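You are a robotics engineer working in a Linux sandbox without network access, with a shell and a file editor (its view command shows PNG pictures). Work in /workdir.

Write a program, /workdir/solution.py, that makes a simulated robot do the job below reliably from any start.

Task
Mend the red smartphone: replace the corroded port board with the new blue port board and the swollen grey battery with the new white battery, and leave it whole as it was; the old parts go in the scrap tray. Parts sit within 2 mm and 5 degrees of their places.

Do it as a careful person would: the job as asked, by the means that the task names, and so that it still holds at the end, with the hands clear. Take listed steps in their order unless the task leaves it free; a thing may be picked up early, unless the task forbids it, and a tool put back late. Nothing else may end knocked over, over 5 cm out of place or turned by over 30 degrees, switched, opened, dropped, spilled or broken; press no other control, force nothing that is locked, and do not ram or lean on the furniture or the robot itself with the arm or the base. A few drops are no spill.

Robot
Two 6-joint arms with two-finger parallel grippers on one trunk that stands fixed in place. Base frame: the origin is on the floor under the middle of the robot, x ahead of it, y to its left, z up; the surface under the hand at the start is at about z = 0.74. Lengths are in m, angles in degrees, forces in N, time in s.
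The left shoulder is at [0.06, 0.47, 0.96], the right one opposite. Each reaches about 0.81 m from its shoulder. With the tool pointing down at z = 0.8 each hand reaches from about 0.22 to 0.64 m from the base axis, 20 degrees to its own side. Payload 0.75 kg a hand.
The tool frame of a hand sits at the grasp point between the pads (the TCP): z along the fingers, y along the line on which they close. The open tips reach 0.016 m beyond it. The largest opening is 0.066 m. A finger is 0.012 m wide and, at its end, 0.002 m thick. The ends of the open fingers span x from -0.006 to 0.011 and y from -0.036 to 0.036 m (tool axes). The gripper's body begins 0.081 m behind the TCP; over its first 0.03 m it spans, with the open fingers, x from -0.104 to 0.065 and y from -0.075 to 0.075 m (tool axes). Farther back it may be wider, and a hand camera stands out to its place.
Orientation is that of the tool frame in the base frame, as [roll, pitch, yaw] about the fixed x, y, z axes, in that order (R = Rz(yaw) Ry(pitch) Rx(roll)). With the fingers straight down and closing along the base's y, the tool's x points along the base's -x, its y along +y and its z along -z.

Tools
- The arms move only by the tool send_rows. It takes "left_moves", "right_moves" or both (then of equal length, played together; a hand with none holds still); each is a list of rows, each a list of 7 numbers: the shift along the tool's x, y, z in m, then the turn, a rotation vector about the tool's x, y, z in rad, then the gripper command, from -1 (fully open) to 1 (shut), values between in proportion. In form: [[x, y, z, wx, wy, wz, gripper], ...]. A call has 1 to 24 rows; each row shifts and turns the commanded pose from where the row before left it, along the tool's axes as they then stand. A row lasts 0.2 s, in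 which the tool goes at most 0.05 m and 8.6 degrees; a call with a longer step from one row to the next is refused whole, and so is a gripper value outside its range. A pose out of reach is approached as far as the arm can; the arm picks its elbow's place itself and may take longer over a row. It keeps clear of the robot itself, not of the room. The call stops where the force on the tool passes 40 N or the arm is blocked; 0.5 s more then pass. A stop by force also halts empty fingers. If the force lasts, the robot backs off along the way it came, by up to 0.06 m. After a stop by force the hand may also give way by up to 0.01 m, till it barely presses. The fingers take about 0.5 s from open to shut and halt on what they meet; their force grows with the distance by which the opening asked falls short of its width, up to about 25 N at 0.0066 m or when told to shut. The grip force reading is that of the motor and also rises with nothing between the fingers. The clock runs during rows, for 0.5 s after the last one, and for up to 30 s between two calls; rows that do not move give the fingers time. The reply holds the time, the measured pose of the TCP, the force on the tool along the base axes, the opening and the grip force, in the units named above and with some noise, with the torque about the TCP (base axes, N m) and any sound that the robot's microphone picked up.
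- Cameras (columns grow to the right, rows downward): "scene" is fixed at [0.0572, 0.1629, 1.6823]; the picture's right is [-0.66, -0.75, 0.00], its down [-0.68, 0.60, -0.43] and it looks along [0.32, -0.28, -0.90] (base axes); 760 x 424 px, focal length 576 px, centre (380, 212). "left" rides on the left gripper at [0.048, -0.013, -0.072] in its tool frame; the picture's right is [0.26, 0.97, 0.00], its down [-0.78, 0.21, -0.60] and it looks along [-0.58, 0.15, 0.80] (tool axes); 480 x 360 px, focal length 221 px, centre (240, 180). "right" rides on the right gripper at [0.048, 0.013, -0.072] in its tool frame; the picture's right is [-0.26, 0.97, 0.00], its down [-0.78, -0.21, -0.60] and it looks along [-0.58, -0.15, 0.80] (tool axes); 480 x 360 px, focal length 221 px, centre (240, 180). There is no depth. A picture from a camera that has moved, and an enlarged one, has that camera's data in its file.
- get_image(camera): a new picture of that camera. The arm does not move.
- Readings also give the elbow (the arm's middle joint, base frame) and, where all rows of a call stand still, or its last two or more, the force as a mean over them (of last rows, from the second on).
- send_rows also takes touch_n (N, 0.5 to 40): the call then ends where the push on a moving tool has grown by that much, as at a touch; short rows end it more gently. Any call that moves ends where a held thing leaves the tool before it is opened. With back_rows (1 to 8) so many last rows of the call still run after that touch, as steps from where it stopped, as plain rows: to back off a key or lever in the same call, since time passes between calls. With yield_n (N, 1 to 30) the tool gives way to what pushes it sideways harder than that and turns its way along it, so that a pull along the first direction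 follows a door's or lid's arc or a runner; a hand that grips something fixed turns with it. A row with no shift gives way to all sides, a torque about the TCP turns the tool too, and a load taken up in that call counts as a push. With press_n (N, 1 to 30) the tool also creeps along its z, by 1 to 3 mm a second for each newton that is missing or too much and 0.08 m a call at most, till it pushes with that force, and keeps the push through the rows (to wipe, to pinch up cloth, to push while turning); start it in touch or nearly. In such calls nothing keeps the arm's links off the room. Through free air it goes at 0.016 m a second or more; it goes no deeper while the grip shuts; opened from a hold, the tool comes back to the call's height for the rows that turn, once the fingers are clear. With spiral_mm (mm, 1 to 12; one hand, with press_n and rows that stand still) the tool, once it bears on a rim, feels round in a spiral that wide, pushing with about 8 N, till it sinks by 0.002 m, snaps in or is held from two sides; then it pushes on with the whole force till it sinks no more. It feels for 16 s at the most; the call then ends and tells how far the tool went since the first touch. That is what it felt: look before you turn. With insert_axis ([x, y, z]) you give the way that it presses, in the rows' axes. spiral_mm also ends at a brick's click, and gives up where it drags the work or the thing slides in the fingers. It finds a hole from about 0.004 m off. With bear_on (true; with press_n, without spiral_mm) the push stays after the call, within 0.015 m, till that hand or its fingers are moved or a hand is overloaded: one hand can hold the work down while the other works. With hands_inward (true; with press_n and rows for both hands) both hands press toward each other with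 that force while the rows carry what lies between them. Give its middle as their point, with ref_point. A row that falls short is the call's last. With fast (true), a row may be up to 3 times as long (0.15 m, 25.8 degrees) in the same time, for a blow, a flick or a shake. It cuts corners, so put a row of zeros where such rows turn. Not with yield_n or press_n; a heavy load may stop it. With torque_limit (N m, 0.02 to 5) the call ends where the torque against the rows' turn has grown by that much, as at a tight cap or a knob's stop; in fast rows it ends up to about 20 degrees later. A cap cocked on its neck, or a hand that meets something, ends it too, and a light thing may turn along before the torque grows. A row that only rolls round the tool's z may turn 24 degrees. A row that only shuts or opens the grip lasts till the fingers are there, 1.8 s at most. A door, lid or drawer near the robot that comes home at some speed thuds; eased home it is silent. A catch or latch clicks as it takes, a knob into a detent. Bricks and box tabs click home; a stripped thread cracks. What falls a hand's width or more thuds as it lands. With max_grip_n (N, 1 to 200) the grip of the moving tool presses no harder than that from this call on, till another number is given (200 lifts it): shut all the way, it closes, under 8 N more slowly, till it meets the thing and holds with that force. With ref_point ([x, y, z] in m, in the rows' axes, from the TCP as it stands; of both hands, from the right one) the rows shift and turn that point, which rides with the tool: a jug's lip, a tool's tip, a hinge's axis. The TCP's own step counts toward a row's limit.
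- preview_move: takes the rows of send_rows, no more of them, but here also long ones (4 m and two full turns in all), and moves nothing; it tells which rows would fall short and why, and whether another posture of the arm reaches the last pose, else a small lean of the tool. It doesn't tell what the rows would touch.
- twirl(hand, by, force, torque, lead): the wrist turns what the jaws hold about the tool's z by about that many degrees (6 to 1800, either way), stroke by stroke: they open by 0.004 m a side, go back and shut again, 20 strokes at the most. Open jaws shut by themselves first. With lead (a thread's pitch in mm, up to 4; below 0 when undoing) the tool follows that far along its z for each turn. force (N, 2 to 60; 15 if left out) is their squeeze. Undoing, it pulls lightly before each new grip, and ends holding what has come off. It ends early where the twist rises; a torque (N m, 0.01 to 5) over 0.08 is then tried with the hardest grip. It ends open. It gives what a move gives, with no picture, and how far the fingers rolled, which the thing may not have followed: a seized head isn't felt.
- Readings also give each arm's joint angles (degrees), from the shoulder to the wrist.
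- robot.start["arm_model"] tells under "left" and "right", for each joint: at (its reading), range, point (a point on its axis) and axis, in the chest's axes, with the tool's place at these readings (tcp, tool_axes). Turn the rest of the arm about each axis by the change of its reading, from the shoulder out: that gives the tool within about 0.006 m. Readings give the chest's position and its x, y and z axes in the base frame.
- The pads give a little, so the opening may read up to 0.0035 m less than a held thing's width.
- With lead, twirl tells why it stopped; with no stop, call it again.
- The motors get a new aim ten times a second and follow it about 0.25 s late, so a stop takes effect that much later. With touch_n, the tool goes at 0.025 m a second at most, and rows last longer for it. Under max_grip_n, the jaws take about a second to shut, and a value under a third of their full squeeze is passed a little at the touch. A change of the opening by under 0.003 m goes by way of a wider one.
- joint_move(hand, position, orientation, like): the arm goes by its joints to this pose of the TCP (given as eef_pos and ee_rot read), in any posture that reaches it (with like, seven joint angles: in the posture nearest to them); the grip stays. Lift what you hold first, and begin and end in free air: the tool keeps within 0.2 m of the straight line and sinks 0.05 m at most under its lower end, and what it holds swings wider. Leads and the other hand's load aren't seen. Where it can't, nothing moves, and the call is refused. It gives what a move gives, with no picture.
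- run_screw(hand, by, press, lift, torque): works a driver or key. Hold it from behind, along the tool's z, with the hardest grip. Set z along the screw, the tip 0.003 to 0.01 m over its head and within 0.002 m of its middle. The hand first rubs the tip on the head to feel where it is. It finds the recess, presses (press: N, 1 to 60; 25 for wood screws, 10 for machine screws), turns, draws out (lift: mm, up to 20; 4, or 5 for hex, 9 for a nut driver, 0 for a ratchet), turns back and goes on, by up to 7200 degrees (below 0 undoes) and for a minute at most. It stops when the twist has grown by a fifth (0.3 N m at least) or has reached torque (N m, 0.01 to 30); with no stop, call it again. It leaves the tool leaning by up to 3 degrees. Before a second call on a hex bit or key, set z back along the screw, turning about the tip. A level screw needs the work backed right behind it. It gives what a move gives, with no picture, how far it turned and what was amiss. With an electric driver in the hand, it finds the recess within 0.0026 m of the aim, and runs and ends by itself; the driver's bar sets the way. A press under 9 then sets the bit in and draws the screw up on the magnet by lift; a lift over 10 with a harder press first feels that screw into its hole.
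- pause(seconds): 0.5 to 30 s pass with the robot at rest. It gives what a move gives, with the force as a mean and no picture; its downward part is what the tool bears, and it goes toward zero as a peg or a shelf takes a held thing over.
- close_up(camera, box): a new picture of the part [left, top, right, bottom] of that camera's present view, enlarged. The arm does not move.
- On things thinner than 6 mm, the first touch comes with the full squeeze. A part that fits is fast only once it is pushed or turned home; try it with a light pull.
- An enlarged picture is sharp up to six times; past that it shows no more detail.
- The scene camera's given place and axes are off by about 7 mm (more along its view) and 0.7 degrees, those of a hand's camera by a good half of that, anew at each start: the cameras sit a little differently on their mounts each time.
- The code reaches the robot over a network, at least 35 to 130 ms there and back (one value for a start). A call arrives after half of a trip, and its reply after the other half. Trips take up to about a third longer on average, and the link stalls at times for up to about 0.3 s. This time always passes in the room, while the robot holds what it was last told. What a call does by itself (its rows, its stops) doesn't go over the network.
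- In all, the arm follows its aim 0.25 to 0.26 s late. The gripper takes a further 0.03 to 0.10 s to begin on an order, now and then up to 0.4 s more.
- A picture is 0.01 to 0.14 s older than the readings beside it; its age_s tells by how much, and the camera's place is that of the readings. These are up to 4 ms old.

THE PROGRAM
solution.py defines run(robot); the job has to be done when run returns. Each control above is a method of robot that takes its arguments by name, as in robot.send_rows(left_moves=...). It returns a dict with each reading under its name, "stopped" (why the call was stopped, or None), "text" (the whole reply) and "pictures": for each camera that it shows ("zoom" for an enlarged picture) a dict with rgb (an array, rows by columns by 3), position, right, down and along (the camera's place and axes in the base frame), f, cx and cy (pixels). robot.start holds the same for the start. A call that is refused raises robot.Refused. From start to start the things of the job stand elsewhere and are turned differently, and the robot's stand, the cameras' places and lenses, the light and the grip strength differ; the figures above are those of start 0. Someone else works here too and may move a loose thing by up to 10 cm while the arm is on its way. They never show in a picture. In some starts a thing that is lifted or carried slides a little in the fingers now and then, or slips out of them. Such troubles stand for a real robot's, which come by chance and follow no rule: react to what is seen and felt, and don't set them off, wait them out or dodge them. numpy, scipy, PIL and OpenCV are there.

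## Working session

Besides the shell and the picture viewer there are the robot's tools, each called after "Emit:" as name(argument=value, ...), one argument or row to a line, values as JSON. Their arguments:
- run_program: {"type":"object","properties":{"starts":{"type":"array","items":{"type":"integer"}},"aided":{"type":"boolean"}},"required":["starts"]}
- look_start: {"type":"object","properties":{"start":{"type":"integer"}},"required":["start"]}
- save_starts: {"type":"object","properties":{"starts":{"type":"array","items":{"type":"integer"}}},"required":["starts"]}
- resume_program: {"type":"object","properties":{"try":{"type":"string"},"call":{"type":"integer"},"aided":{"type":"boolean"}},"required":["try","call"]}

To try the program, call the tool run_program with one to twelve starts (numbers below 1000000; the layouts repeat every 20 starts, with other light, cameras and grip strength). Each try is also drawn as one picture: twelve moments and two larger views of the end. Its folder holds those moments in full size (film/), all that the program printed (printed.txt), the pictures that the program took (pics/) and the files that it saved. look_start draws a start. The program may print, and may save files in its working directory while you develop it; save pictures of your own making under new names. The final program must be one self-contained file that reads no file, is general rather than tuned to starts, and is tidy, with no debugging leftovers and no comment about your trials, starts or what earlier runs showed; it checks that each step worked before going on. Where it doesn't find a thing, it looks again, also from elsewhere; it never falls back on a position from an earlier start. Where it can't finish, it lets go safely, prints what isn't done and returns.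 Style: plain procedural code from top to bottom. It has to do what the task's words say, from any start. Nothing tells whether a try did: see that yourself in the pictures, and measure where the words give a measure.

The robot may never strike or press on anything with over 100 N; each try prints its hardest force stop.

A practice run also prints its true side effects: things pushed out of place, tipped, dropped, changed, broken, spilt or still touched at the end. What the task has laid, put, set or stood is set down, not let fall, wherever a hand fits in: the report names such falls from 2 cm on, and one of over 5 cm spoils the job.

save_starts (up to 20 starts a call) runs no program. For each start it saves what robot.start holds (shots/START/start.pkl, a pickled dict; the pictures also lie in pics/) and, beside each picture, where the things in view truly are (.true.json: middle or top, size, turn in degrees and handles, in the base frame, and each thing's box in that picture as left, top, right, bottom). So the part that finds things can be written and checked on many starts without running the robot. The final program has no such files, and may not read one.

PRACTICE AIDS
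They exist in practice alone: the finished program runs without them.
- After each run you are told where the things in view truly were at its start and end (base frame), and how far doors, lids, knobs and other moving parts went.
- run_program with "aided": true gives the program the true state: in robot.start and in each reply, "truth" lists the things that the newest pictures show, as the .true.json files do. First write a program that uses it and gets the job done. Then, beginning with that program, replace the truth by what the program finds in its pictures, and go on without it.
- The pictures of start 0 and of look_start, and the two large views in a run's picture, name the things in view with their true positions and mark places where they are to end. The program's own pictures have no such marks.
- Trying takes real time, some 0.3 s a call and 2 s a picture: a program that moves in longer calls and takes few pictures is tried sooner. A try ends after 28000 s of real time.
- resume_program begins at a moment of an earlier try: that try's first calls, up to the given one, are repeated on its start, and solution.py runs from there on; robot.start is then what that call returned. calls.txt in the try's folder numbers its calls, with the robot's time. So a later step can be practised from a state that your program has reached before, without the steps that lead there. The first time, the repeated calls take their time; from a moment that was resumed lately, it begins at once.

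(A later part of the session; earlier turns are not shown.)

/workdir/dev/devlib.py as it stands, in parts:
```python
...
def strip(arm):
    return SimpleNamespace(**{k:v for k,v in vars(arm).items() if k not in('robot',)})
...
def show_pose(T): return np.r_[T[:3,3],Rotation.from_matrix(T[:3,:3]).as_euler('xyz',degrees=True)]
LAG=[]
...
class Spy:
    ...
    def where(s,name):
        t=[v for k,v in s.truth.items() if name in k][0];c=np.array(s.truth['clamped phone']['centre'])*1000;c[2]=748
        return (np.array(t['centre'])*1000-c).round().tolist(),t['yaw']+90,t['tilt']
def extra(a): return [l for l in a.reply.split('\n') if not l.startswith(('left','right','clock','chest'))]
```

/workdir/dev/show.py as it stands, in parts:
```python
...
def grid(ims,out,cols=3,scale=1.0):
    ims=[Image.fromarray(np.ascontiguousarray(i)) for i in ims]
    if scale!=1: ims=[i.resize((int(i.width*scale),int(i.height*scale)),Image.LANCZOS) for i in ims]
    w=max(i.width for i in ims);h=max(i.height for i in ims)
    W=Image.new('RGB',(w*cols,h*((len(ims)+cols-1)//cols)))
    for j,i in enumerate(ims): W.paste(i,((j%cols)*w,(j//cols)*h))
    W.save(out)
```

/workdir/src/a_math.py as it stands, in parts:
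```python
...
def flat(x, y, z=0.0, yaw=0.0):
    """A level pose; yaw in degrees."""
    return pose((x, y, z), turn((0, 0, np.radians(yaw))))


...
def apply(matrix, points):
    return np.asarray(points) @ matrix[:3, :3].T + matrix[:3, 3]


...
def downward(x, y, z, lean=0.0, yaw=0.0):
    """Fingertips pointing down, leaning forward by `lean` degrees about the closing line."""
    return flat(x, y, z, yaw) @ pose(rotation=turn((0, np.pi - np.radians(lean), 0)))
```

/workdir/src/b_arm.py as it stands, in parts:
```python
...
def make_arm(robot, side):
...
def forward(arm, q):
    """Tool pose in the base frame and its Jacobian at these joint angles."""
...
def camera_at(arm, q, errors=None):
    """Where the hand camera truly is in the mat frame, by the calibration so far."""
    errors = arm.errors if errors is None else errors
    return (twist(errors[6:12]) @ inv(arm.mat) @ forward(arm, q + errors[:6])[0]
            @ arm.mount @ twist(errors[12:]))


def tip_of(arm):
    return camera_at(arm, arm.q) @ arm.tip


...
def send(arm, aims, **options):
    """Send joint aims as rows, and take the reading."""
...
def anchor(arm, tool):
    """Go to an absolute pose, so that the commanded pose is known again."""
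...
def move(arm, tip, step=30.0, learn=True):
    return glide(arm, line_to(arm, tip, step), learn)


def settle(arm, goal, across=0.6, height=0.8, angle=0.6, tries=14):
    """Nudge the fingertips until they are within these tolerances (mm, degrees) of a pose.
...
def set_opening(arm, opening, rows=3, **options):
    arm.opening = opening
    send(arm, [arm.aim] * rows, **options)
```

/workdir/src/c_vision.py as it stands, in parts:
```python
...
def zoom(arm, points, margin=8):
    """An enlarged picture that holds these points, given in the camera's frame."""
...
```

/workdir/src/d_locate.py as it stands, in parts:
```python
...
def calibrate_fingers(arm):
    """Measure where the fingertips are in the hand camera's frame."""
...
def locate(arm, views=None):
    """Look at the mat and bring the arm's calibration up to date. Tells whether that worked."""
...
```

```bash
cd /workdir; cat src/c_vision.py src/d_locate.py
```

```text
# ---------------------------------------------------------------- pictures and edges

def camera_pose(picture):
    axes = np.c_[picture["right"], picture["down"], picture["along"]]
    return pose(np.array(picture["position"]) * 1000, Rotation.from_matrix(axes).as_matrix())


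def as_view(picture):
    return SimpleNamespace(rgb=np.asarray(picture["rgb"], np.float32), f=picture["f"],
                           centre=np.array([picture["cx"], picture["cy"]]) - 0.5)


def snap(arm):
    arm.lens = as_view(arm.robot.get_image(camera=arm.side)["pictures"][arm.side])
    return arm.lens


def zoom(arm, points, margin=8):
    """An enlarged picture that holds these points, given in the camera's frame."""
    size = np.array(arm.lens.rgb.shape[1::-1])
    pixels = np.clip(project(arm.lens, points), 0, size)
    low, high = pixels.min(0) - margin, pixels.max(0) + margin
    extent = np.array([4, 3]) * int(np.clip(np.ceil(max((high - low) / [4, 3])), 20, size[0] // 4))
    corner = np.clip(np.round((low + high - extent) / 2), 0, size - extent).astype(int)
    box = [int(v) for v in (*corner, *(corner + extent))]
    return as_view(arm.robot.close_up(camera=arm.side, box=box)["pictures"]["zoom"])


def project(view, points):
    return points[..., :2] / np.maximum(points[..., 2:], 1e-3) * view.f + view.centre


def rays(view, pixels):
    slopes = (np.asarray(pixels, float) - view.centre) / view.f
    return np.concatenate([slopes, np.ones(slopes.shape[:-1] + (1,))], -1)


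def on_level(view, camera, pixels, z):
    """Where the rays through these pixels meet the level z."""
    along = rays(view, pixels) @ camera[:3, :3].T
    return camera[:3, 3] + along * (z - camera[2, 3]) / np.minimum(along[..., 2:], -1e-3)


def edge(start, end, inward, tint, spacing=2.0):
    """Samples of a straight edge: rows of point, tangent, inward direction and tint.

    The tint weighs red, green and blue so that the sum rises toward the inside."""
    start, end = np.array(start, float), np.array(end, float)
    length = np.linalg.norm(end - start)
    count = max(1, round(length / spacing))
    points = start + (np.arange(count)[:, None] + 0.5) / count * (end - start)
    return np.c_[points, np.tile(np.r_[(end - start) / length, inward, tint], (count, 1))]


def rectangle(x, y, z, half_x, half_y, tint, corner=1.0, spacing=2.0, sides="FNLR"):
    """The far, near, left and right edges of a level rectangle, short of its corners."""
    a, b = half_x - corner, half_y - corner
    ends = {"F": ((half_x, -b), (half_x, b), (-1, 0, 0)), "N": ((-half_x, -b), (-half_x, b), (1, 0, 0)),
            "L": ((-a, half_y), (a, half_y), (0, -1, 0)), "R": ((-a, -half_y), (a, -half_y), (0, 1, 0))}
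    return np.vstack([edge((x + p[0], y + p[1], z), (x + q[0], y + q[1], z), inward, tint, spacing)
                      for p, q, inward in (ends[side] for side in sides)])


def circle(x, y, z, radius, tint, count=16):
    angles = np.arange(count) * 2 * np.pi / count
    out = np.c_[np.cos(angles), np.sin(angles), np.zeros(count)]
    return np.c_[out * radius + (x, y, z), np.cross((0, 0, 1), out), -out, np.tile(tint, (count, 1))]


def placed(matrix, edges):
    rotation = matrix[:3, :3].T
    return np.c_[apply(matrix, edges[:, :3]), edges[:, 3:6] @ rotation, edges[:, 6:9] @ rotation, edges[:, 9:]]


def box(matrix, low, high):
    """A solid as rows of planes (normal, offset), inside where normal . point <= offset."""
    return moved_solid(matrix, np.c_[np.vstack([np.eye(3), -np.eye(3)]), np.r_[high, -np.array(low)]])


def moved_solid(matrix, planes):
    normals = planes[:, :3] @ matrix[:3, :3].T
    return np.c_[normals, planes[:, 3] + normals @ matrix[:3, 3]]


def finger_solids(arm, margin=0.8):
    """Both fingers in the camera's frame."""
    half = arm.width / 2
    return [moved_solid(arm.tip, np.array([
        [0, 0, 1, margin], [0, 0, -1, 62], [0, -s, 0, margin - half],
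        [0, s, FINGER_SLOPE, half + FINGER_END + margin],
        [1, 0, FINGER_TAPER, FINGER_HALF + margin], [-1, 0, FINGER_TAPER, FINGER_HALF + margin]]))
        for s in (-1, 1)]


def hidden(points, solids):
    """Which points the solids hide; all in the camera's frame."""
    result = np.zeros(len(points), bool)
    for planes in solids:
        along = points @ planes[:, :3].T
        share = planes[:, 3] / np.where(np.abs(along) < 1e-9, 1e-9, along)
        enter = np.where(along < 0, share, 0).max(1)
        leave = np.where(along >= 0, share, np.inf).min(1)
        result |= (enter < leave) & (enter < 1)
    return result


def in_view(view, points, border=4):
    pixels = project(view, points)
    size = np.array(view.rgb.shape[1::-1])
    return (points[:, 2] > 20) & (pixels > border).all(1) & (pixels < size - border).all(1)


def is_mat(rgb):
    red, green, blue = rgb[..., 0], rgb[..., 1], rgb[..., 2]
    return (blue > 1.2 * red) & (green > 1.08 * red) & (green > 0.62 * blue) & (blue > 30)


def find_edges(view, edges, reach):
    """Search up to `reach` mm across each edge sample (camera frame).

    Returns which samples were found, and for each the normal of the plane
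    through the camera and the edge as seen."""
    pixels = project(view, edges[:, :3])
    along = project(view, edges[:, :3] + 0.05 * edges[:, 3:6]) - pixels
    along /= np.linalg.norm(along, axis=1, keepdims=True) + 1e-12
    across = np.c_[along[:, 1], -along[:, 0]]
    across *= np.where(((project(view, edges[:, :3] + 0.05 * edges[:, 6:9]) - pixels) * across).sum(1) < 0, -1, 1)[:, None]
    scale = view.f / edges[:, 2]
    limit = np.clip(reach * scale, 1.5, 60)
    gap_px = int(max(2, round(np.median(scale))))
    half = int(limit.max()) + 2 * gap_px + 4
    steps = np.arange(-half, half + 1)
    grid = (pixels[:, None, None] + across[:, None, None] * steps[None, :, None, None]
            + along[:, None, None] * np.arange(-2, 3)[None, None, :, None])
    grid = grid.reshape(len(edges), -1, 2).astype(np.float32)
    profile = cv2.remap(view.rgb, grid[..., 0], grid[..., 1], cv2.INTER_LINEAR, borderMode=cv2.BORDER_REPLICATE)
    profile = profile.reshape(len(edges), len(steps), 5, 3).mean(2)

    level = gaussian_filter1d(profile.max(2), 3.0, axis=1) + 15
    response = 2.5 * gaussian_filter1d((profile * edges[:, None, 9:]).sum(2), 1.0, axis=1, order=1) / level
    lines = ~edges[:, 9:].any(1)
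    if lines.any():
        smooth = gaussian_filter1d(profile[lines], max(0.6, gap_px / 4), axis=1)
        light = smooth @ np.array([0.6, 0.4, 0])
        one, other = np.roll(light, gap_px, 1), np.roll(light, -gap_px, 1)
        rise = light - (one + other) / 2
        plain = (is_mat(np.roll(smooth, gap_px + 1, 1)) & is_mat(np.roll(smooth, -gap_px - 1, 1))
                 & (np.abs(one - other) < 1.2 * rise))
        plain |= np.roll(plain, 1, 1) | np.roll(plain, -1, 1)
        response[lines] = np.where(plain, 3 * rise / (one + other + 20), 0)

    peak = np.zeros(response.shape, bool)
    peak[:, 1:-1] = (response[:, 1:-1] >= response[:, :-2]) & (response[:, 1:-1] > response[:, 2:])
    offset = steps / limit[:, None]
    score = np.where(peak & (np.abs(offset) <= 1) & (response > 0.055), response * np.exp(-offset ** 2), 0)
    best = np.clip(score.argmax(1), 1, len(steps) - 2)
    a, b, c = (response[np.arange(len(edges)), best + k] for k in (-1, 0, 1))
    seen = pixels + across * (steps[best] + 0.5 * (a - c) / np.minimum(a - 2 * b + c, -1e-9))[:, None]
    normals = np.cross(rays(view, seen), rays(view, seen + along))
    return score.max(1) > 0, normals / np.linalg.norm(normals, axis=1, keepdims=True)


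def fit(views, edges, guess, spread, reaches, solids=(), start=None):
    """Fit a rigid model's pose (model to camera) to its edges in pictures from one place.

    `spread` is the covariance of the guess, as a twist in the model's frame."""
    firmness = inv(spread)
    matrix = guess if start is None else start
    result = SimpleNamespace(pose=matrix, good=0, share=0.0, information=np.zeros((6, 6)))
    for reach in reaches:
        model = placed(matrix, edges)
        clear = ~hidden(model[:, :3], solids)
        index, normals, sigma, tried = [], [], [], 0
        for view in views:
            chosen = np.flatnonzero(clear & in_view(view, model[:, :3]))
            if len(chosen):
                found, planes = find_edges(view, model[chosen], reach)
                index.append(chosen[found])
                normals.append(planes[found])
                sigma.append(np.hypot(0.2 * model[chosen[found], 2] / view.f, 0.05))
                tried += len(chosen)
        if sum(map(len, index)) < 6:
            return SimpleNamespace(pose=matrix, good=0, share=0.0, information=np.zeros((6, 6)))
        index, normals, sigma = np.concatenate(index), np.vstack(normals), np.concatenate(sigma)
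        points = edges[index, :3]
        loose = np.hypot(sigma, reach / 8) if reach > reaches[-1] else sigma
        for _ in range(4):
            miss = (apply(matrix, points) * normals).sum(1)
            local = normals @ matrix[:3, :3]
            jacobian = np.c_[local, np.cross(points, local)]
            weight = 0.25 / loose ** 2 / (1 + (miss / loose / 2) ** 2) ** 1.5
            information = jacobian.T @ (jacobian * weight[:, None])
            pull = jacobian.T @ (weight * miss) + firmness @ untwist(inv(guess) @ matrix)
            matrix = matrix @ twist(-np.linalg.solve(information + firmness, pull))
        good = np.abs((apply(matrix, points) * normals).sum(1)) < 3 * sigma
        result = SimpleNamespace(pose=matrix, good=int(good.sum()), share=good.sum() / tried,
                                 information=information, index=index[good])
    return result


def spread_of(shift, angle):
    """Covariance of a twist from deviations in mm and degrees, one value or three each."""
    return np.diag(np.r_[np.ones(3) * shift, np.radians(np.ones(3) * angle)] ** 2)
# ---------------------------------------------------------------- where the hand is

def mat_edges():
    lines = [rectangle(x, y, 0, a, b, LINE, corner=4, spacing=3) for x, y, a, b in OUTLINES]
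    return np.vstack(lines + [rectangle(0, 0, 0, 130, 315, BLUER, corner=10, spacing=10)])


def finger_edges(width):
    edges = []
    for s in (-1, 1):
        y, half, rise = s * width / 2, FINGER_HALF, 14.0
        wide = half + FINGER_TAPER * rise
        edges += [edge((half - 0.5, y, 0), (0.5 - half, y, 0), (0, s, -1), DARKER, 0.7),
                  edge((half, y + s * FINGER_END, 0),
                       (wide, y + s * (FINGER_END + FINGER_SLOPE * rise), -rise), (-1, 0, 0), DARKER, 1.0),
                  edge((-half, y, 0), (-wide, y, -rise), (1, 0, 0), DARKER, 1.0)]
    return np.vstack(edges)


def calibrate_fingers(arm):
    """Measure where the fingertips are in the hand camera's frame."""
    edges = finger_edges(arm.width)
    spread = spread_of(4, 0.4)
    view = snap(arm)
    starts = [arm.tip @ pose((x, y, 0)) for x in (-4, 0, 4) for y in (-4, 0, 4)]
    rough = max((fit([view], edges, arm.tip, spread, [4, 3, 2, 1], start=s) for s in starts),
                key=lambda result: result.good)
    views = [zoom(arm, apply(rough.pose, half[:, :3]), 5) for half in np.split(edges, 2)]
    fine = fit(views, edges, arm.tip, spread, [1, 0.6, 0.4], start=rough.pose)
    if fine.share > 0.6:
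        arm.tip = fine.pose
    return fine.share > 0.6


def mat_in_camera(arm):
    """The mat's expected pose in the camera's frame, and how that depends on the calibration."""
    expected = inv(camera_at(arm, arm.q))
    columns = [untwist(inv(expected) @ inv(camera_at(arm, arm.q, arm.errors + step))) / 1e-4
               for step in np.eye(18) * 1e-4]
    return expected, np.transpose(columns)


def search_mat(view, expected, spread, solids):
    """Find the mat's lines when the camera may point several degrees off."""
    light = cv2.GaussianBlur(view.rgb, (0, 0), 0.7) @ np.array([0.6, 0.4, 0], np.float32)
    ridge = (light - cv2.morphologyEx(light, cv2.MORPH_OPEN, np.ones((5, 5)))) / (light + 10)
    blue = cv2.erode(is_mat(cv2.blur(view.rgb, (7, 7))).astype(np.uint8), np.ones((3, 3)))
    distance = cv2.distanceTransform(((ridge < 0.05) | (blue == 0)).astype(np.uint8), cv2.DIST_L2, 3)
    nearness = np.pad(np.exp(-(distance / 4) ** 2), 1)
    edges = mat_edges()
    points = apply(expected, edges[~edges[:, 9:].any(1), :3][::2])
    wide, narrow = np.arange(-10, 10.1), np.arange(-10, 10.1, 2)
    turns = np.radians(np.stack(np.meshgrid(wide, wide, narrow), -1).reshape(-1, 3))
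    rotations = Rotation.from_rotvec(turns).as_matrix()
    pixels = np.round(project(view, np.einsum("nij,kj->nki", rotations, points))) + 1
    pixels = np.clip(pixels, 0, np.array(nearness.shape[::-1]) - 1).astype(int)
    score = nearness[pixels[..., 1], pixels[..., 0]].sum(1)
    results = []
    for _ in range(6):
        best = score.argmax()
        score[np.linalg.norm(turns - turns[best], axis=1) < 0.05] = 0
        results.append(fit([view], edges, expected, spread, [12, 8, 5, 3, 2], solids,
                           start=pose(rotation=rotations[best]) @ expected))
    return max(results, key=lambda result: result.good)


def locate(arm, views=None):
    """Look at the mat and bring the arm's calibration up to date. Tells whether that worked."""
    views = views or [snap(arm)]
    travel = np.linalg.norm(arm.q - arm.fixed_at)
    drift = np.r_[np.ones(6) * (0.0002 + 0.006 * travel), np.ones(3) * (0.1 + 1.5 * travel), np.zeros(9)]
    spread = arm.spread + np.diag(drift ** 2)
    expected, jacobian = mat_in_camera(arm)
    likely = jacobian @ spread @ jacobian.T + spread_of(0.3, 0.05)
    solids = finger_solids(arm)
    found = fit(views, mat_edges(), expected, 4 * likely, [6, 4, 2.5, 1.5, 1.2], solids)
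    if found.share < 0.4:
        rough = search_mat(views[0], expected, 4 * likely + spread_of(3, 1), solids)
        again = fit(views, mat_edges(), expected, 4 * likely, [2.5, 1.5, 1.2], solids, start=rough.pose)
        found = again if again.good > 1.3 * found.good else found
    arm.found = found
    if found.good < 25 or found.share < 0.2:
        return False
    noise = inv(found.information + inv(spread_of(100, 30))) + spread_of(0.02, 0.005)
    before = arm.errors
    for _ in range(3):
        expected, jacobian = mat_in_camera(arm)
        gain = spread @ jacobian.T @ inv(jacobian @ spread @ jacobian.T + noise)
        arm.errors = before + gain @ (untwist(inv(expected) @ found.pose) + jacobian @ (arm.errors - before))
    arm.spread = (np.eye(18) - gain @ jacobian) @ spread
    arm.fixed_at = arm.q
    return True
```

```bash
cd /workdir; cat dev/devlib.py dev/show.py dev/ortho.py; echo ------; cat runs/009_start2/solution.py; echo ------; cat solution.py
```

```text
import glob,pickle,time
for _f in sorted(glob.glob('/workdir/src/*.py')): exec(compile(open(_f).read(),_f,'exec'),globals())
np.set_printoptions(precision=2,suppress=True,linewidth=170)
def strip(arm):
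    return SimpleNamespace(**{k:v for k,v in vars(arm).items() if k not in('robot',)})
def draw(view,edges,T,col=(255,0,255),scale=1,im=None):
    if im is None:
        im=np.clip(view.rgb,0,255).astype('u1')
        if scale!=1: im=cv2.resize(im,None,fx=scale,fy=scale,interpolation=cv2.INTER_CUBIC)
    X=apply(T,edges[:,:3])
    for u in (project(view,X[X[:,2]>10])+.5)*scale-.5: cv2.circle(im,tuple(np.clip(np.round(u),-9999,9999).astype(int).tolist()),0 if scale==1 else 1,col,-1)
    return im
def show_pose(T): return np.r_[T[:3,3],Rotation.from_matrix(T[:3,:3]).as_euler('xyz',degrees=True)]
LAG=[]
_glide=glide
def glide(arm,path,learn=True,*a,**k):
    q0=arm.q.copy();r=_glide(arm,path,learn,*a,**k)
    LAG.append(dict(side=arm.side,q0=q0,path=np.array(path),q=arm.q.copy(),aim=arm.aim.copy(),learn=learn,held=arm.held is not None))
    return r
class Spy:
    def __init__(s,robot): s._r=robot;s.start=robot.start;s.Refused=robot.Refused;s.truth={};s.n=0;s.pics=0;s.note(robot.start)
    def note(s,r):
        for t in r.get('truth') or []:
            if 'centre' in t: s.truth[t['name']]=t
    def __getattr__(s,n):
        f=getattr(s._r,n)
        def g(**k):
            r=f(**k);s.note(r);s.n+=1;s.pics+=n in('get_image','close_up');return r
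        return g
    def where(s,name):
        t=[v for k,v in s.truth.items() if name in k][0];c=np.array(s.truth['clamped phone']['centre'])*1000;c[2]=748
        return (np.array(t['centre'])*1000-c).round().tolist(),t['yaw']+90,t['tilt']
def extra(a): return [l for l in a.reply.split('\n') if not l.startswith(('left','right','clock','chest'))]
import numpy as np
from PIL import Image
def grid(ims,out,cols=3,scale=1.0):
    ims=[Image.fromarray(np.ascontiguousarray(i)) for i in ims]
    if scale!=1: ims=[i.resize((int(i.width*scale),int(i.height*scale)),Image.LANCZOS) for i in ims]
    w=max(i.width for i in ims);h=max(i.height for i in ims)
    W=Image.new('RGB',(w*cols,h*((len(ims)+cols-1)//cols)))
    for j,i in enumerate(ims): W.paste(i,((j%cols)*w,(j//cols)*h))
    W.save(out)
import numpy as np, cv2
def ortho(rgb,T,f,cx,cy,z,xr,yr,s,gridstep=None):
    """T camera->work (mm). picture: +x up, +y left"""
    X,Y=np.meshgrid(np.arange(xr[1],xr[0],-1/s),np.arange(yr[1],yr[0],-1/s),indexing='ij')
    P=(np.stack([X,Y,np.full_like(X,z)],-1)-T[:3,3])@T[:3,:3]
    u=f*P[...,0]/P[...,2]+cx-.5; v=f*P[...,1]/P[...,2]+cy-.5
    o=cv2.remap(rgb,u.astype('f4'),v.astype('f4'),cv2.INTER_CUBIC)
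    if gridstep:
        for x in np.arange(np.ceil(xr[0]/gridstep)*gridstep,xr[1],gridstep):
            r=int(round((xr[1]-x)*s)); o[r:r+1,::4]=(255,255,0); cv2.putText(o,f'{x:g}',(0,r-2),0,0.4,(255,255,0),1)
        for y in np.arange(np.ceil(yr[0]/gridstep)*gridstep,yr[1],gridstep):
            c=int(round((yr[1]-y)*s)); o[::4,c:c+1]=(255,255,0); cv2.putText(o,f'{y:g}',(c+2,10),0,0.4,(255,255,0),1)
    return o
------
import sys; sys.path.insert(0,'/workdir/dev')
from devlib import *
def run(robot):
    robot=Spy(robot)
    c=robot.truth['clamped phone']['centre']
    L,R=make_arm(robot,'left'),make_arm(robot,'right')
    log=[]
    for a in (L,R):
        a.mat=flat(c[0]*1000,c[1]*1000,MAT_LEVEL)
        a.lead[:,1]-=np.radians(0.7);a.lead[:,2]-=np.radians(0.25)
        anchor(a,downward(300,a.sign*250,1000))
    def loc(tag=''):
        t0=tip_of(a);ok=locate(a)
        if tag or not ok: print(tag,ok,a.found.good,round(a.found.share,2),'jump',gap(tip_of(a),t0)[:3],'tip',show_pose(tip_of(a)))
    def shots(tag,pts):
        loc();T=camera_at(a,a.q)
        log.append((tag,strip(a),T,[a.lens]+[zoom(a,apply(inv(T),np.array(p,float))) for p in pts]))
    def step(tip,st=30,learn=True,tol=None):
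        move(a,tip,st,learn)
        for i in range(6 if tol else 0):
            if np.abs(gap(tip_of(a),tip)[:3]).max()<tol: break
            move(a,tip,st,learn)
        if tol or extra(a): print('  err',i if tol else '',gap(tip_of(a),tip)[:3],extra(a))
    def pull(z):
        J=forward(a,a.q)[1];base=a.aim.copy()
        for F in range(4,40,3):
            send(a,[base+J[2]/1000*F/np.array([43,265,227,10,37,10])]*2)
            if tip_of(a)[2,3]>z:break
        print('pull',F,tip_of(a)[:3,3],a.width,extra(a))
    def corners(x,y,z,hx,hy): return [(x+i*hx,y+j*hy,z) for i in(-1,1) for j in(-1,1)]
    parts=[corners(-48,0,25,14,30),corners(-6,0,25,35,30),corners(45,0,25,18,30)]
    a=R
    step(downward(-70,-80,200));loc()
    step(downward(-70,-200,60));loc()
    print(calibrate_fingers(a),show_pose(a.mount@a.tip))
    step(downward(0,0,60));loc()
    step(downward(0,0,38),tol=1);loc()
    step(downward(0,0,25),3)
    set_opening(a,0,4);pull(33)
    step(downward(0,0,60),10)
    step(downward(0,-235,60));loc()
    step(downward(0,-235,12),10);loc()
    step(downward(0,-235,2),3,False)
    set_opening(a,66)
    step(downward(0,-235,70),10)
    step(downward(-60,-125,35));shots('newboard',[corners(-55,-125,8,10,28)])
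    step(downward(-30,-125,45));shots('newboard',[corners(-55,-125,8,10,28)])
    step(downward(-75,-125,30,10));shots('newboard',[corners(-55,-125,8,10,28)])
    step(downward(-55,-140,40,10,60));shots('newboard',[corners(-55,-125,8,10,28)])
    step(downward(55,-125,40));shots('newbat',[corners(55,-125,10,32,26)])
    step(downward(25,-125,40,10));shots('newbat',[corners(55,-125,10,32,26)])
    step(downward(55,-135,40,10,60));shots('newbat',[corners(55,-125,10,32,26)])
    step(downward(-40,-200,200))
    a=L
    step(downward(-70,80,200));loc()
    step(downward(-70,180,60));loc()
    print(calibrate_fingers(a),show_pose(a.mount@a.tip))
    step(downward(-6,0,70));loc()
    for k,t in robot.truth.items(): print(k,t['size'],np.array(t['foot_top_z'])*1000-748,robot.where(k))
    for name,x,z,dest in [('swollen',-6,25.3,(35,235,6)),('speaker',-48,29,(-70,110,8)),('corroded',-48,24.8,(10,195,14))]:
        set_opening(a,60)
        step(downward(x,0,50));loc()
        step(downward(x,0,35),tol=1);shots('over '+name,parts[:2])
        step(downward(x,0,z),3,tol=0.8);loc(name)
        set_opening(a,0,4);shots('grip '+name,parts[:2]);print(a.width,robot.where(name))
        pull(z+4);loc(name);print(robot.where(name))
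        step(downward(x,0,50),10);shots('held '+name,[corners(x,0,50,30 if x>-10 else 10,28)]);print(robot.where(name))
        step(downward(dest[0],dest[1],50));loc()
        step(downward(*dest[:2],dest[2]+8),tol=1);loc()
        step(downward(*dest),3,False);loc(name);print(robot.where(name))
        set_opening(a,64)
        step(downward(dest[0],dest[1],50),10);shots('laid '+name,[corners(*dest,30 if x>-10 else 10,28)]);print(robot.where(name))
    for t in [downward(-70,20,70),downward(-55,0,45),downward(-20,0,55),downward(20,0,60),downward(-45,15,50,10,-70),downward(0,30,55,10,-80),downward(-45,35,50,25,-85)]:
        step(t);shots('empty',parts)
    pickle.dump(log,open('log.pkl','wb'));pickle.dump(LAG,open('lag.pkl','wb'))
------
import sys; sys.path.insert(0,'/workdir/dev')
from devlib import *
import devlib
def run(robot):
    robot=Spy(robot)
    for side in ('left','right'):
        a=make_arm(robot,side)
        anchor(a,downward(300,a.sign*250,950))
        for x,y,lean in [(320,0,0),(410,0,10),(460,0,20),(360,a.sign*120,0),(430,a.sign*50,5)]:
            G=downward(x,y,850,lean);move(a,G);e0=gap(tip_of(a),G)[:3]
            n=robot.n;ok=settle(a,G,0.4,0.8);n=robot.n-n
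            o=[]
            for st in (2,7):
                G2=shifted(G,z=-6.9);move(a,G2,st);o.append(gap(tip_of(a),G2)[:3])
                m=robot.n;ok2=settle(a,G2,1,0.5);o.append(robot.n-m)
                G3=shifted(tip_of(a),z=6.9);move(a,G3,st);o.append(gap(tip_of(a),G3)[:3])
                m=robot.n;ok2=settle(a,G,0.4,0.8);o.append(robot.n-m)
            with np.printoptions(precision=1): print(e0,ok,n,*o)
        print(np.degrees(a.trim))
        move(a,downward(300,a.sign*250,950))
```

```bash
cd /workdir; cat > solution.py <<'EOF'
import sys; sys.path.insert(0,'/workdir/dev')
from devlib import *
def run(robot):
    log=[]
    try: go(robot,log)
    finally:
        pickle.dump(log,open('log.pkl','wb'));pickle.dump(LAG,open('lag.pkl','wb'))
def go(robot,log):
    robot=Spy(robot)
    c=robot.truth['clamped phone']['centre']
    L,R=make_arm(robot,'left'),make_arm(robot,'right')
    for a in (L,R):
        a.mat=flat(c[0]*1000,c[1]*1000,MAT_LEVEL)
        anchor(a,downward(300,a.sign*250,1000))
    def loc(tag=''):
        t0=tip_of(a);ok=locate(a)
        if tag or not ok: print(tag,ok,a.found.good,round(a.found.share,2),'jump',gap(tip_of(a),t0)[:3],'tip',show_pose(tip_of(a)))
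    def shots(tag,pts):
        loc();T=camera_at(a,a.q)
        log.append((tag,strip(a),T,[a.lens]+[zoom(a,apply(inv(T),np.array(p,float))) for p in pts]))
    def step(tip,st=30,learn=True,tol=None):
        move(a,tip,st,learn)
        n=robot.n
        if tol: settle(a,tip,tol,0.6)
        if tol or extra(a): print('  err',robot.n-n,gap(tip_of(a),tip)[:3],extra(a))
    def pull(z):
        J=forward(a,a.q)[1];base=a.aim.copy()
        for F in range(4,40,3):
            send(a,[base+J[2]/1000*F/np.array([43,265,227,10,37,10])]*2)
            if tip_of(a)[2,3]>z:break
        print('pull',F,tip_of(a)[:3,3],a.width,extra(a))
    def corners(x,y,z,hx,hy): return [(x+i*hx,y+j*hy,z) for i in(-1,1) for j in(-1,1)]
    parts=[corners(-48,0,25,14,30),corners(-6,0,25,35,30),corners(45,0,25,18,30)]
    a=R
    step(downward(-70,-80,200));loc()
    step(downward(-70,-200,60));loc()
    print(calibrate_fingers(a),show_pose(a.mount@a.tip))
    step(downward(-60,0,80));shots('closed',parts)
    step(downward(0,0,60));shots('closed',parts)
    step(downward(0,0,38));loc()
    step(downward(0,0,36),tol=0.6);shots('closed',parts)
    step(downward(0,0,25),3,tol=1.5);loc('cover')
    set_opening(a,0,4);shots('grip cover',parts);pull(33)
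    step(downward(0,0,60),10);shots('held cover',[corners(-30,0,55,35,32),corners(30,0,55,35,32)])
    step(downward(0,-235,60));loc()
    step(downward(0,-235,12),10);loc()
    step(downward(0,-235,2),3,False)
    set_opening(a,66)
    step(downward(0,-235,70),10);shots('laid cover',[corners(0,-235,5,62,30)])
    step(downward(-60,-125,35));shots('newboard',[corners(-55,-125,8,10,28)])
    step(downward(-30,-125,45));shots('newboard',[corners(-55,-125,8,10,28)])
    step(downward(-75,-125,30,10));shots('newboard',[corners(-55,-125,8,10,28)])
    step(downward(-55,-140,40,10,60));shots('newboard',[corners(-55,-125,8,10,28)])
    step(downward(55,-125,40));shots('newbat',[corners(55,-125,10,32,26)])
    step(downward(25,-125,40,10));shots('newbat',[corners(55,-125,10,32,26)])
    step(downward(55,-135,40,10,60));shots('newbat',[corners(55,-125,10,32,26)])
    step(downward(-40,-200,200))
    a=L
    step(downward(-70,80,200));loc()
    step(downward(-70,180,60));loc()
    print(calibrate_fingers(a),show_pose(a.mount@a.tip))
    step(downward(-6,0,70));loc()
    for k,t in robot.truth.items(): print(k,t['size'],np.array(t['foot_top_z'])*1000-748,robot.where(k))
    for name,x,z,dest in [('swollen',-6,25.3,(35,235,6)),('speaker',-48,29,(-70,110,8)),('corroded',-48,24.8,(10,195,14))]:
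        set_opening(a,60)
        step(downward(x,0,50));shots('over '+name,parts[:2])
        step(downward(x,0,35),tol=0.7);shots('over '+name,parts[:2])
        step(downward(x,0,z),3,tol=0.8);loc(name)
        set_opening(a,0,4);shots('grip '+name,parts[:2]);print(a.width,robot.where(name))
        pull(z+4);loc(name);print(robot.where(name))
        step(downward(x,0,50),10);shots('held '+name,[corners(x,0,50,30 if x>-10 else 10,28)]);print(robot.where(name))
        step(downward(dest[0],dest[1],50));loc()
        step(downward(*dest[:2],dest[2]+8),tol=1);loc()
        step(downward(*dest),3,False);loc(name);print(robot.where(name))
        set_opening(a,64)
        step(downward(dest[0],dest[1],50),10);shots('laid '+name,[corners(*dest,30 if x>-10 else 10,28)]);print(robot.where(name))
    for t in [downward(-70,20,70),downward(-55,0,45),downward(-20,0,55),downward(20,0,60),downward(-45,15,50,10,-70),downward(0,30,55,10,-80),downward(-45,35,50,25,-85)]:
        step(t);shots('empty',parts)
EOF
```

```text
(no output)
```

Emit:
run_program(
  starts=[2],
  aided=true,
)

```text
start 2: the program ran to its end; ended at 178 s after 243 calls; force stops 0; side effects: none; picture: runs/013_start2/film.png
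truly, at the start (base frame, m): new blue port board middle [0.308, -0.125, 0.756], turned -90.0 degrees; new white battery middle [0.418, -0.125, 0.757], turned -90.0 degrees; red back cover middle [0.363, 0.0, 0.776], turned -90.0 degrees; scrap tray top [0.398, 0.215, 0.752], turned -90.0 degrees; clamped phone middle [0.363, 0.0, 0.764], turned -90.0 degrees; blue work board middle [0.363, 0.0, 0.747], turned -90.0 degrees; scrap tray middle [0.398, 0.215, 0.757], turned -90.0 degrees; repair leaflet middle [0.632, -0.021, 0.873], turned -85.0 degrees
truly, at the end (base frame, m): new blue port board middle [0.308, -0.125, 0.756], turned -90.0 degrees; new white battery middle [0.418, -0.125, 0.757], turned -90.0 degrees; black speaker bar middle [0.292, 0.11, 0.757], turned -90.0 degrees; red back cover middle [0.365, -0.235, 0.753], turned -90.0 degrees; swollen grey battery middle [0.402, 0.234, 0.754], turned -90.0 degrees; clamped phone middle [0.363, 0.0, 0.764], turned -90.0 degrees; blue work board middle [0.363, 0.0, 0.747], turned -90.0 degrees; scrap tray middle [0.398, 0.215, 0.757], turned -90.0 degrees; repair leaflet middle [0.632, -0.021, 0.873], turned -85.0 degrees
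ard [0.64, 0.27, 0.015] [-8.  7.] ([0.0, 0.0, -1.0], 0.0, 0)
scrap tray [0.13, 0.11, 0.018] [ 0. 18.] ([35.0, 215.0, 9.0], 0.0, 0)
repair leaflet [0.42, 0.193, 0.265] [ -8. 257.] ([269.0, -21.0, 125.0], 5.0, 0)
black speaker bar [0.052, 0.016, 0.003] [28. 31.] ([-48.0, 1.0, 30.0], 0.0, 0)
corroded port board [0.052, 0.016, 0.003] [25. 28.] ([-48.0, 0.0, 26.0], 0.0, 0)
swollen grey battery [0.05, 0.061, 0.005] [25. 30.] ([-6.0, 0.0, 27.0], 0.0, 0)
  err 8 [0.11 0.14 0.28] []
  err 1 [-0.65 -0.3  -0.13] []
swollen True 55 0.42 jump [-0.01  0.09 -0.12] tip [ -6.66  -0.21  25.05 179.89   0.04 179.92]
48.599999999999994 ([-5.0, 0.0, 28.0], 0.0, 0)
pull 13 [-5.15 -3.57 33.25] 48.599999999999994 []
swollen True 57 0.45 jump [0.11 0.43 0.13] tip [  -5.04   -3.14   33.38 -179.37    0.4   179.95]
([-4.0, -3.0, 36.0], 0.0, 1)
([-5.0, 2.0, 49.0], 0.0, 0)
 False 20 1.0 jump [0. 0. 0.] tip [ 36.37 234.01  48.58 179.81  -0.13 179.9 ]
  err 1 [-0.38 -0.3  -0.17] []
 False 18 1.0 jump [0. 0. 0.] tip [ 34.62 234.7   13.83 179.71  -0.5  179.76]
swollen False 17 1.0 jump [0. 0. 0.] tip [ 35.64 234.26   6.23 179.91  -0.01 179.83]
([39.0, 234.0, 9.0], 0.0, 0)
 False 23 1.0 jump [0. 0. 0.] tip [  34.66  234.41   49.17 -179.99   -0.12 -179.9 ]
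([39.0, 234.0, 6.0], 0.0, 0)
  err 2 [-0.25  0.07  0.33] []
  err 0 [ 0.12 -0.09  0.09] []
speaker True 134 0.62 jump [ 0.   -0.07 -0.24] tip [ -47.88   -0.16   28.85 -179.89    0.13 -179.94]
50.7 ([-47.0, 0.0, 30.0], 0.0, 0)
pull 19 [-46.25  -4.45  37.08] 50.7 []
speaker True 122 0.61 jump [0.17 0.29 0.3 ] tip [ -46.08   -4.16   37.37 -178.92    0.2  -179.77]
([-46.0, -4.0, 38.0], 0.0, 1)
([-48.0, 1.0, 49.0], 0.0, 0)
  err 0 [ 0.03 -0.73  0.05] []
speaker True 77 0.56 jump [0.13 0.33 0.12] tip [-71.33 110.29   7.79 179.73  -0.18 179.9 ]
([-71.0, 110.0, 9.0], 0.0, 0)
([-71.0, 110.0, 9.0], 0.0, 0)
  err 0 [-0.12 -0.33  0.36] []
  err 2 [-0.15 -0.16  0.22] []
corroded True 132 0.62 jump [ 0.18 -0.18 -0.09] tip [-47.98  -0.33  24.93 179.95   0.02 179.94]
50.6 ([-48.0, 0.0, 26.0], 0.0, 0)
pull 19 [-45.01  -5.52  38.53] 50.6 []
corroded True 132 0.65 jump [-0.18  0.13  0.2 ] tip [ -45.2    -5.4    38.74 -178.71    0.59 -179.93]
([-45.0, -5.0, 41.0], 0.0, 2)
([-47.0, 0.0, 51.0], 0.0, 0)
  err 1 [-0.35 -0.14 -0.25] []
 False 18 1.0 jump [0. 0. 0.] tip [   9.65  194.86   21.75 -179.8    -0.11 -179.92]
corroded False 17 1.0 jump [0. 0. 0.] tip [   9.14  195.23   14.89 -179.96   -0.33 -179.75]
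([9.0, 195.0, 17.0], 0.0, 0)
([9.0, 196.0, 9.0], 0.0, 7)
```

```bash
cd /workdir; cat runs/013_start2/printed.txt | head -40; cat > dev/v13.py <<'EOF'
import sys; sys.path.insert(0,'/workdir/dev')
from devlib import *
from show import grid
log=pickle.load(open('/workdir/runs/013_start2/log.pkl','rb'))
for i,(tag,a,T,v) in enumerate(log): print(i,tag,show_pose(T@a.tip),len(v))
u=lambda v:np.clip(v.rgb,0,255).astype('u1')
grid([u(l[3][0]) for l in log[:12]],'/workdir/pics/a.png',4,0.9)
grid([u(l[3][0]) for l in log[12:]],'/workdir/pics/b.png',4,0.9)
EOF
python3 dev/v13.py
```

```text
True [ 2.1  -0.35 14.08  0.49 -0.14 -0.  ]
  err 4 [ 0.01  0.05 -0.44] []
  err 3 [-0.41 -0.27 -0.59] []
cover True 103 0.68 jump [-0.17  0.03  0.25] tip [  -0.58   -0.24   24.66 -179.97   -0.13  179.91]
pull 19 [ 3.79 10.01 45.46] 58.6 []
True [ 6.49  1.81 18.29 -0.57 -0.31 -0.54]
new blue port board [0.052, 0.016, 0.003] [ 7. 10.] ([-55.0, -125.0, 8.0], 0.0, 0)
new white battery [0.05, 0.061, 0.005] [ 7. 12.] ([55.0, -125.0, 9.0], 0.0, 0)
red back cover [0.06, 0.124, 0.01] [ 0. 10.] ([2.0, -235.0, 5.0], 0.0, 0)
clamped phone [0.09, 0.176, 0.031] [ 0. 31.] ([0.0, 0.0, 16.0], 0.0, 0)
blue work board [0.64, 0.27, 0.015] [-8.  7.] ([0.0, 0.0, -1.0], 0.0, 0)
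scrap tray [0.13, 0.11, 0.018] [ 0. 18.] ([35.0, 215.0, 9.0], 0.0, 0)
repair leaflet [0.42, 0.193, 0.265] [ -8. 257.] ([269.0, -21.0, 125.0], 5.0, 0)
black speaker bar [0.052, 0.016, 0.003] [28. 31.] ([-48.0, 1.0, 30.0], 0.0, 0)
corroded port board [0.052, 0.016, 0.003] [25. 28.] ([-48.0, 0.0, 26.0], 0.0, 0)
swollen grey battery [0.05, 0.061, 0.005] [25. 30.] ([-6.0, 0.0, 27.0], 0.0, 0)
  err 8 [0.11 0.14 0.28] []
  err 1 [-0.65 -0.3  -0.13] []
swollen True 55 0.42 jump [-0.01  0.09 -0.12] tip [ -6.66  -0.21  25.05 179.89   0.04 179.92]
48.599999999999994 ([-5.0, 0.0, 28.0], 0.0, 0)
pull 13 [-5.15 -3.57 33.25] 48.599999999999994 []
swollen True 57 0.45 jump [0.11 0.43 0.13] tip [  -5.04   -3.14   33.38 -179.37    0.4   179.95]
([-4.0, -3.0, 36.0], 0.0, 1)
([-5.0, 2.0, 49.0], 0.0, 0)
 False 20 1.0 jump [0. 0. 0.] tip [ 36.37 234.01  48.58 179.81  -0.13 179.9 ]
  err 1 [-0.38 -0.3  -0.17] []
 False 18 1.0 jump [0. 0. 0.] tip [ 34.62 234.7   13.83 179.71  -0.5  179.76]
swollen False 17 1.0 jump [0. 0. 0.] tip [ 35.64 234.26   6.23 179.91  -0.01 179.83]
([39.0, 234.0, 9.0], 0.0, 0)
 False 23 1.0 jump [0. 0. 0.] tip [  34.66  234.41   49.17 -179.99   -0.12 -179.9 ]
([39.0, 234.0, 6.0], 0.0, 0)
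  err 2 [-0.25  0.07  0.33] []
  err 0 [ 0.12 -0.09  0.09] []
speaker True 134 0.62 jump [ 0.   -0.07 -0.24] tip [ -47.88   -0.16   28.85 -179.89    0.13 -179.94]
50.7 ([-47.0, 0.0, 30.0], 0.0, 0)
pull 19 [-46.25  -4.45  37.08] 50.7 []
speaker True 122 0.61 jump [0.17 0.29 0.3 ] tip [ -46.08   -4.16   37.37 -178.92    0.2  -179.77]
([-46.0, -4.0, 38.0], 0.0, 1)
([-48.0, 1.0, 49.0], 0.0, 0)
  err 0 [ 0.03 -0.73  0.05] []
0 closed [-61.24   0.25  78.51 179.71  -0.17 179.9 ] 4
1 closed [   1.01    0.03   59.41 -179.95   -0.11  179.81] 4
2 closed [ -0.07  -0.11  35.59 179.97  -0.01 179.75] 4
3 grip cover [ -0.62   0.22  24.84 179.94  -0.12 179.89] 4
4 held cover [ -0.13  -0.03  59.72 179.94  -0.05 179.94] 3
5 laid cover [  -0.9  -237.44   69.16 -179.54    0.    179.83] 2
6 newboard [ -60.74 -123.36   35.    179.9    -0.13 -179.71] 2
7 newboard [ -29.26 -126.76   45.2  -179.66   -0.15  179.85] 2
8 newboard [ -75.03 -122.3    29.7  -179.91   10.13 -179.52] 2
9 newboard [ -54.4  -140.39   40.6  -179.79    9.98 -120.29] 2
10 newbat [  54.91 -125.86   40.93  179.64   -0.3   179.98] 2
11 newbat [  26.11 -123.28   39.53  179.96   10.09 -179.78] 2
12 newbat [  54.49 -137.1    39.81  179.72    9.84 -119.96] 2
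13 over swollen [ -7.63   0.51  51.63 179.96  -0.09 179.93] 3
14 over swollen [  -5.96    0.04   35.35  179.79    0.21 -179.93] 3
15 grip swollen [ -5.65   0.06  24.99 179.87   0.34 179.81] 3
16 held swollen [ -5.98   1.73  46.19 179.92  -0.13 179.93] 2
17 laid swollen [  34.66  234.41   49.17 -179.99   -0.12 -179.9 ] 2
18 over speaker [ -48.93    0.76   50.96 -179.97   -0.12  179.64] 3
19 over speaker [ -48.52    0.11   35.38  180.     -0.06 -179.91] 3
20 grip speaker [ -47.8     0.34   28.54  179.9     0.1  -179.95] 3
21 held speaker [ -48.29    0.68   47.65  179.7     0.12 -179.94] 2
22 laid speaker [-70.37 110.67  48.76 179.92   0.04 179.94] 2
23 over corroded [ -49.81   -0.46   50.36 -179.7     0.09 -179.87] 3
24 over corroded [ -48.29    0.14   35.41  179.72   -0.11 -179.91] 3
25 grip corroded [ -47.93   -0.21   24.63 -179.97    0.12  179.93] 3
26 held corroded [ -47.45   -0.35   48.83 -179.81    0.06 -179.97] 2
27 laid corroded [  9.91 195.17  49.66 179.84  -0.05 179.81] 2
28 empty [-72.94  19.96  71.06 179.91  -0.29 179.71] 4
29 empty [-55.93   0.39  44.32 179.86  -0.29 179.97] 4
30 empty [ -17.71   -0.58   55.21  179.94   -0.03 -179.79] 4
31 empty [  21.77   -0.29   59.77 -179.91    0.08 -179.59] 4
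32 empty [ -47.66   11.74   50.76 -179.82   10.09  109.76] 4
33 empty [   0.45   30.69   55.82 -179.97   10.15  100.53] 4
34 empty [-46.13  33.55  52.5  179.77  25.05  94.65] 4
```

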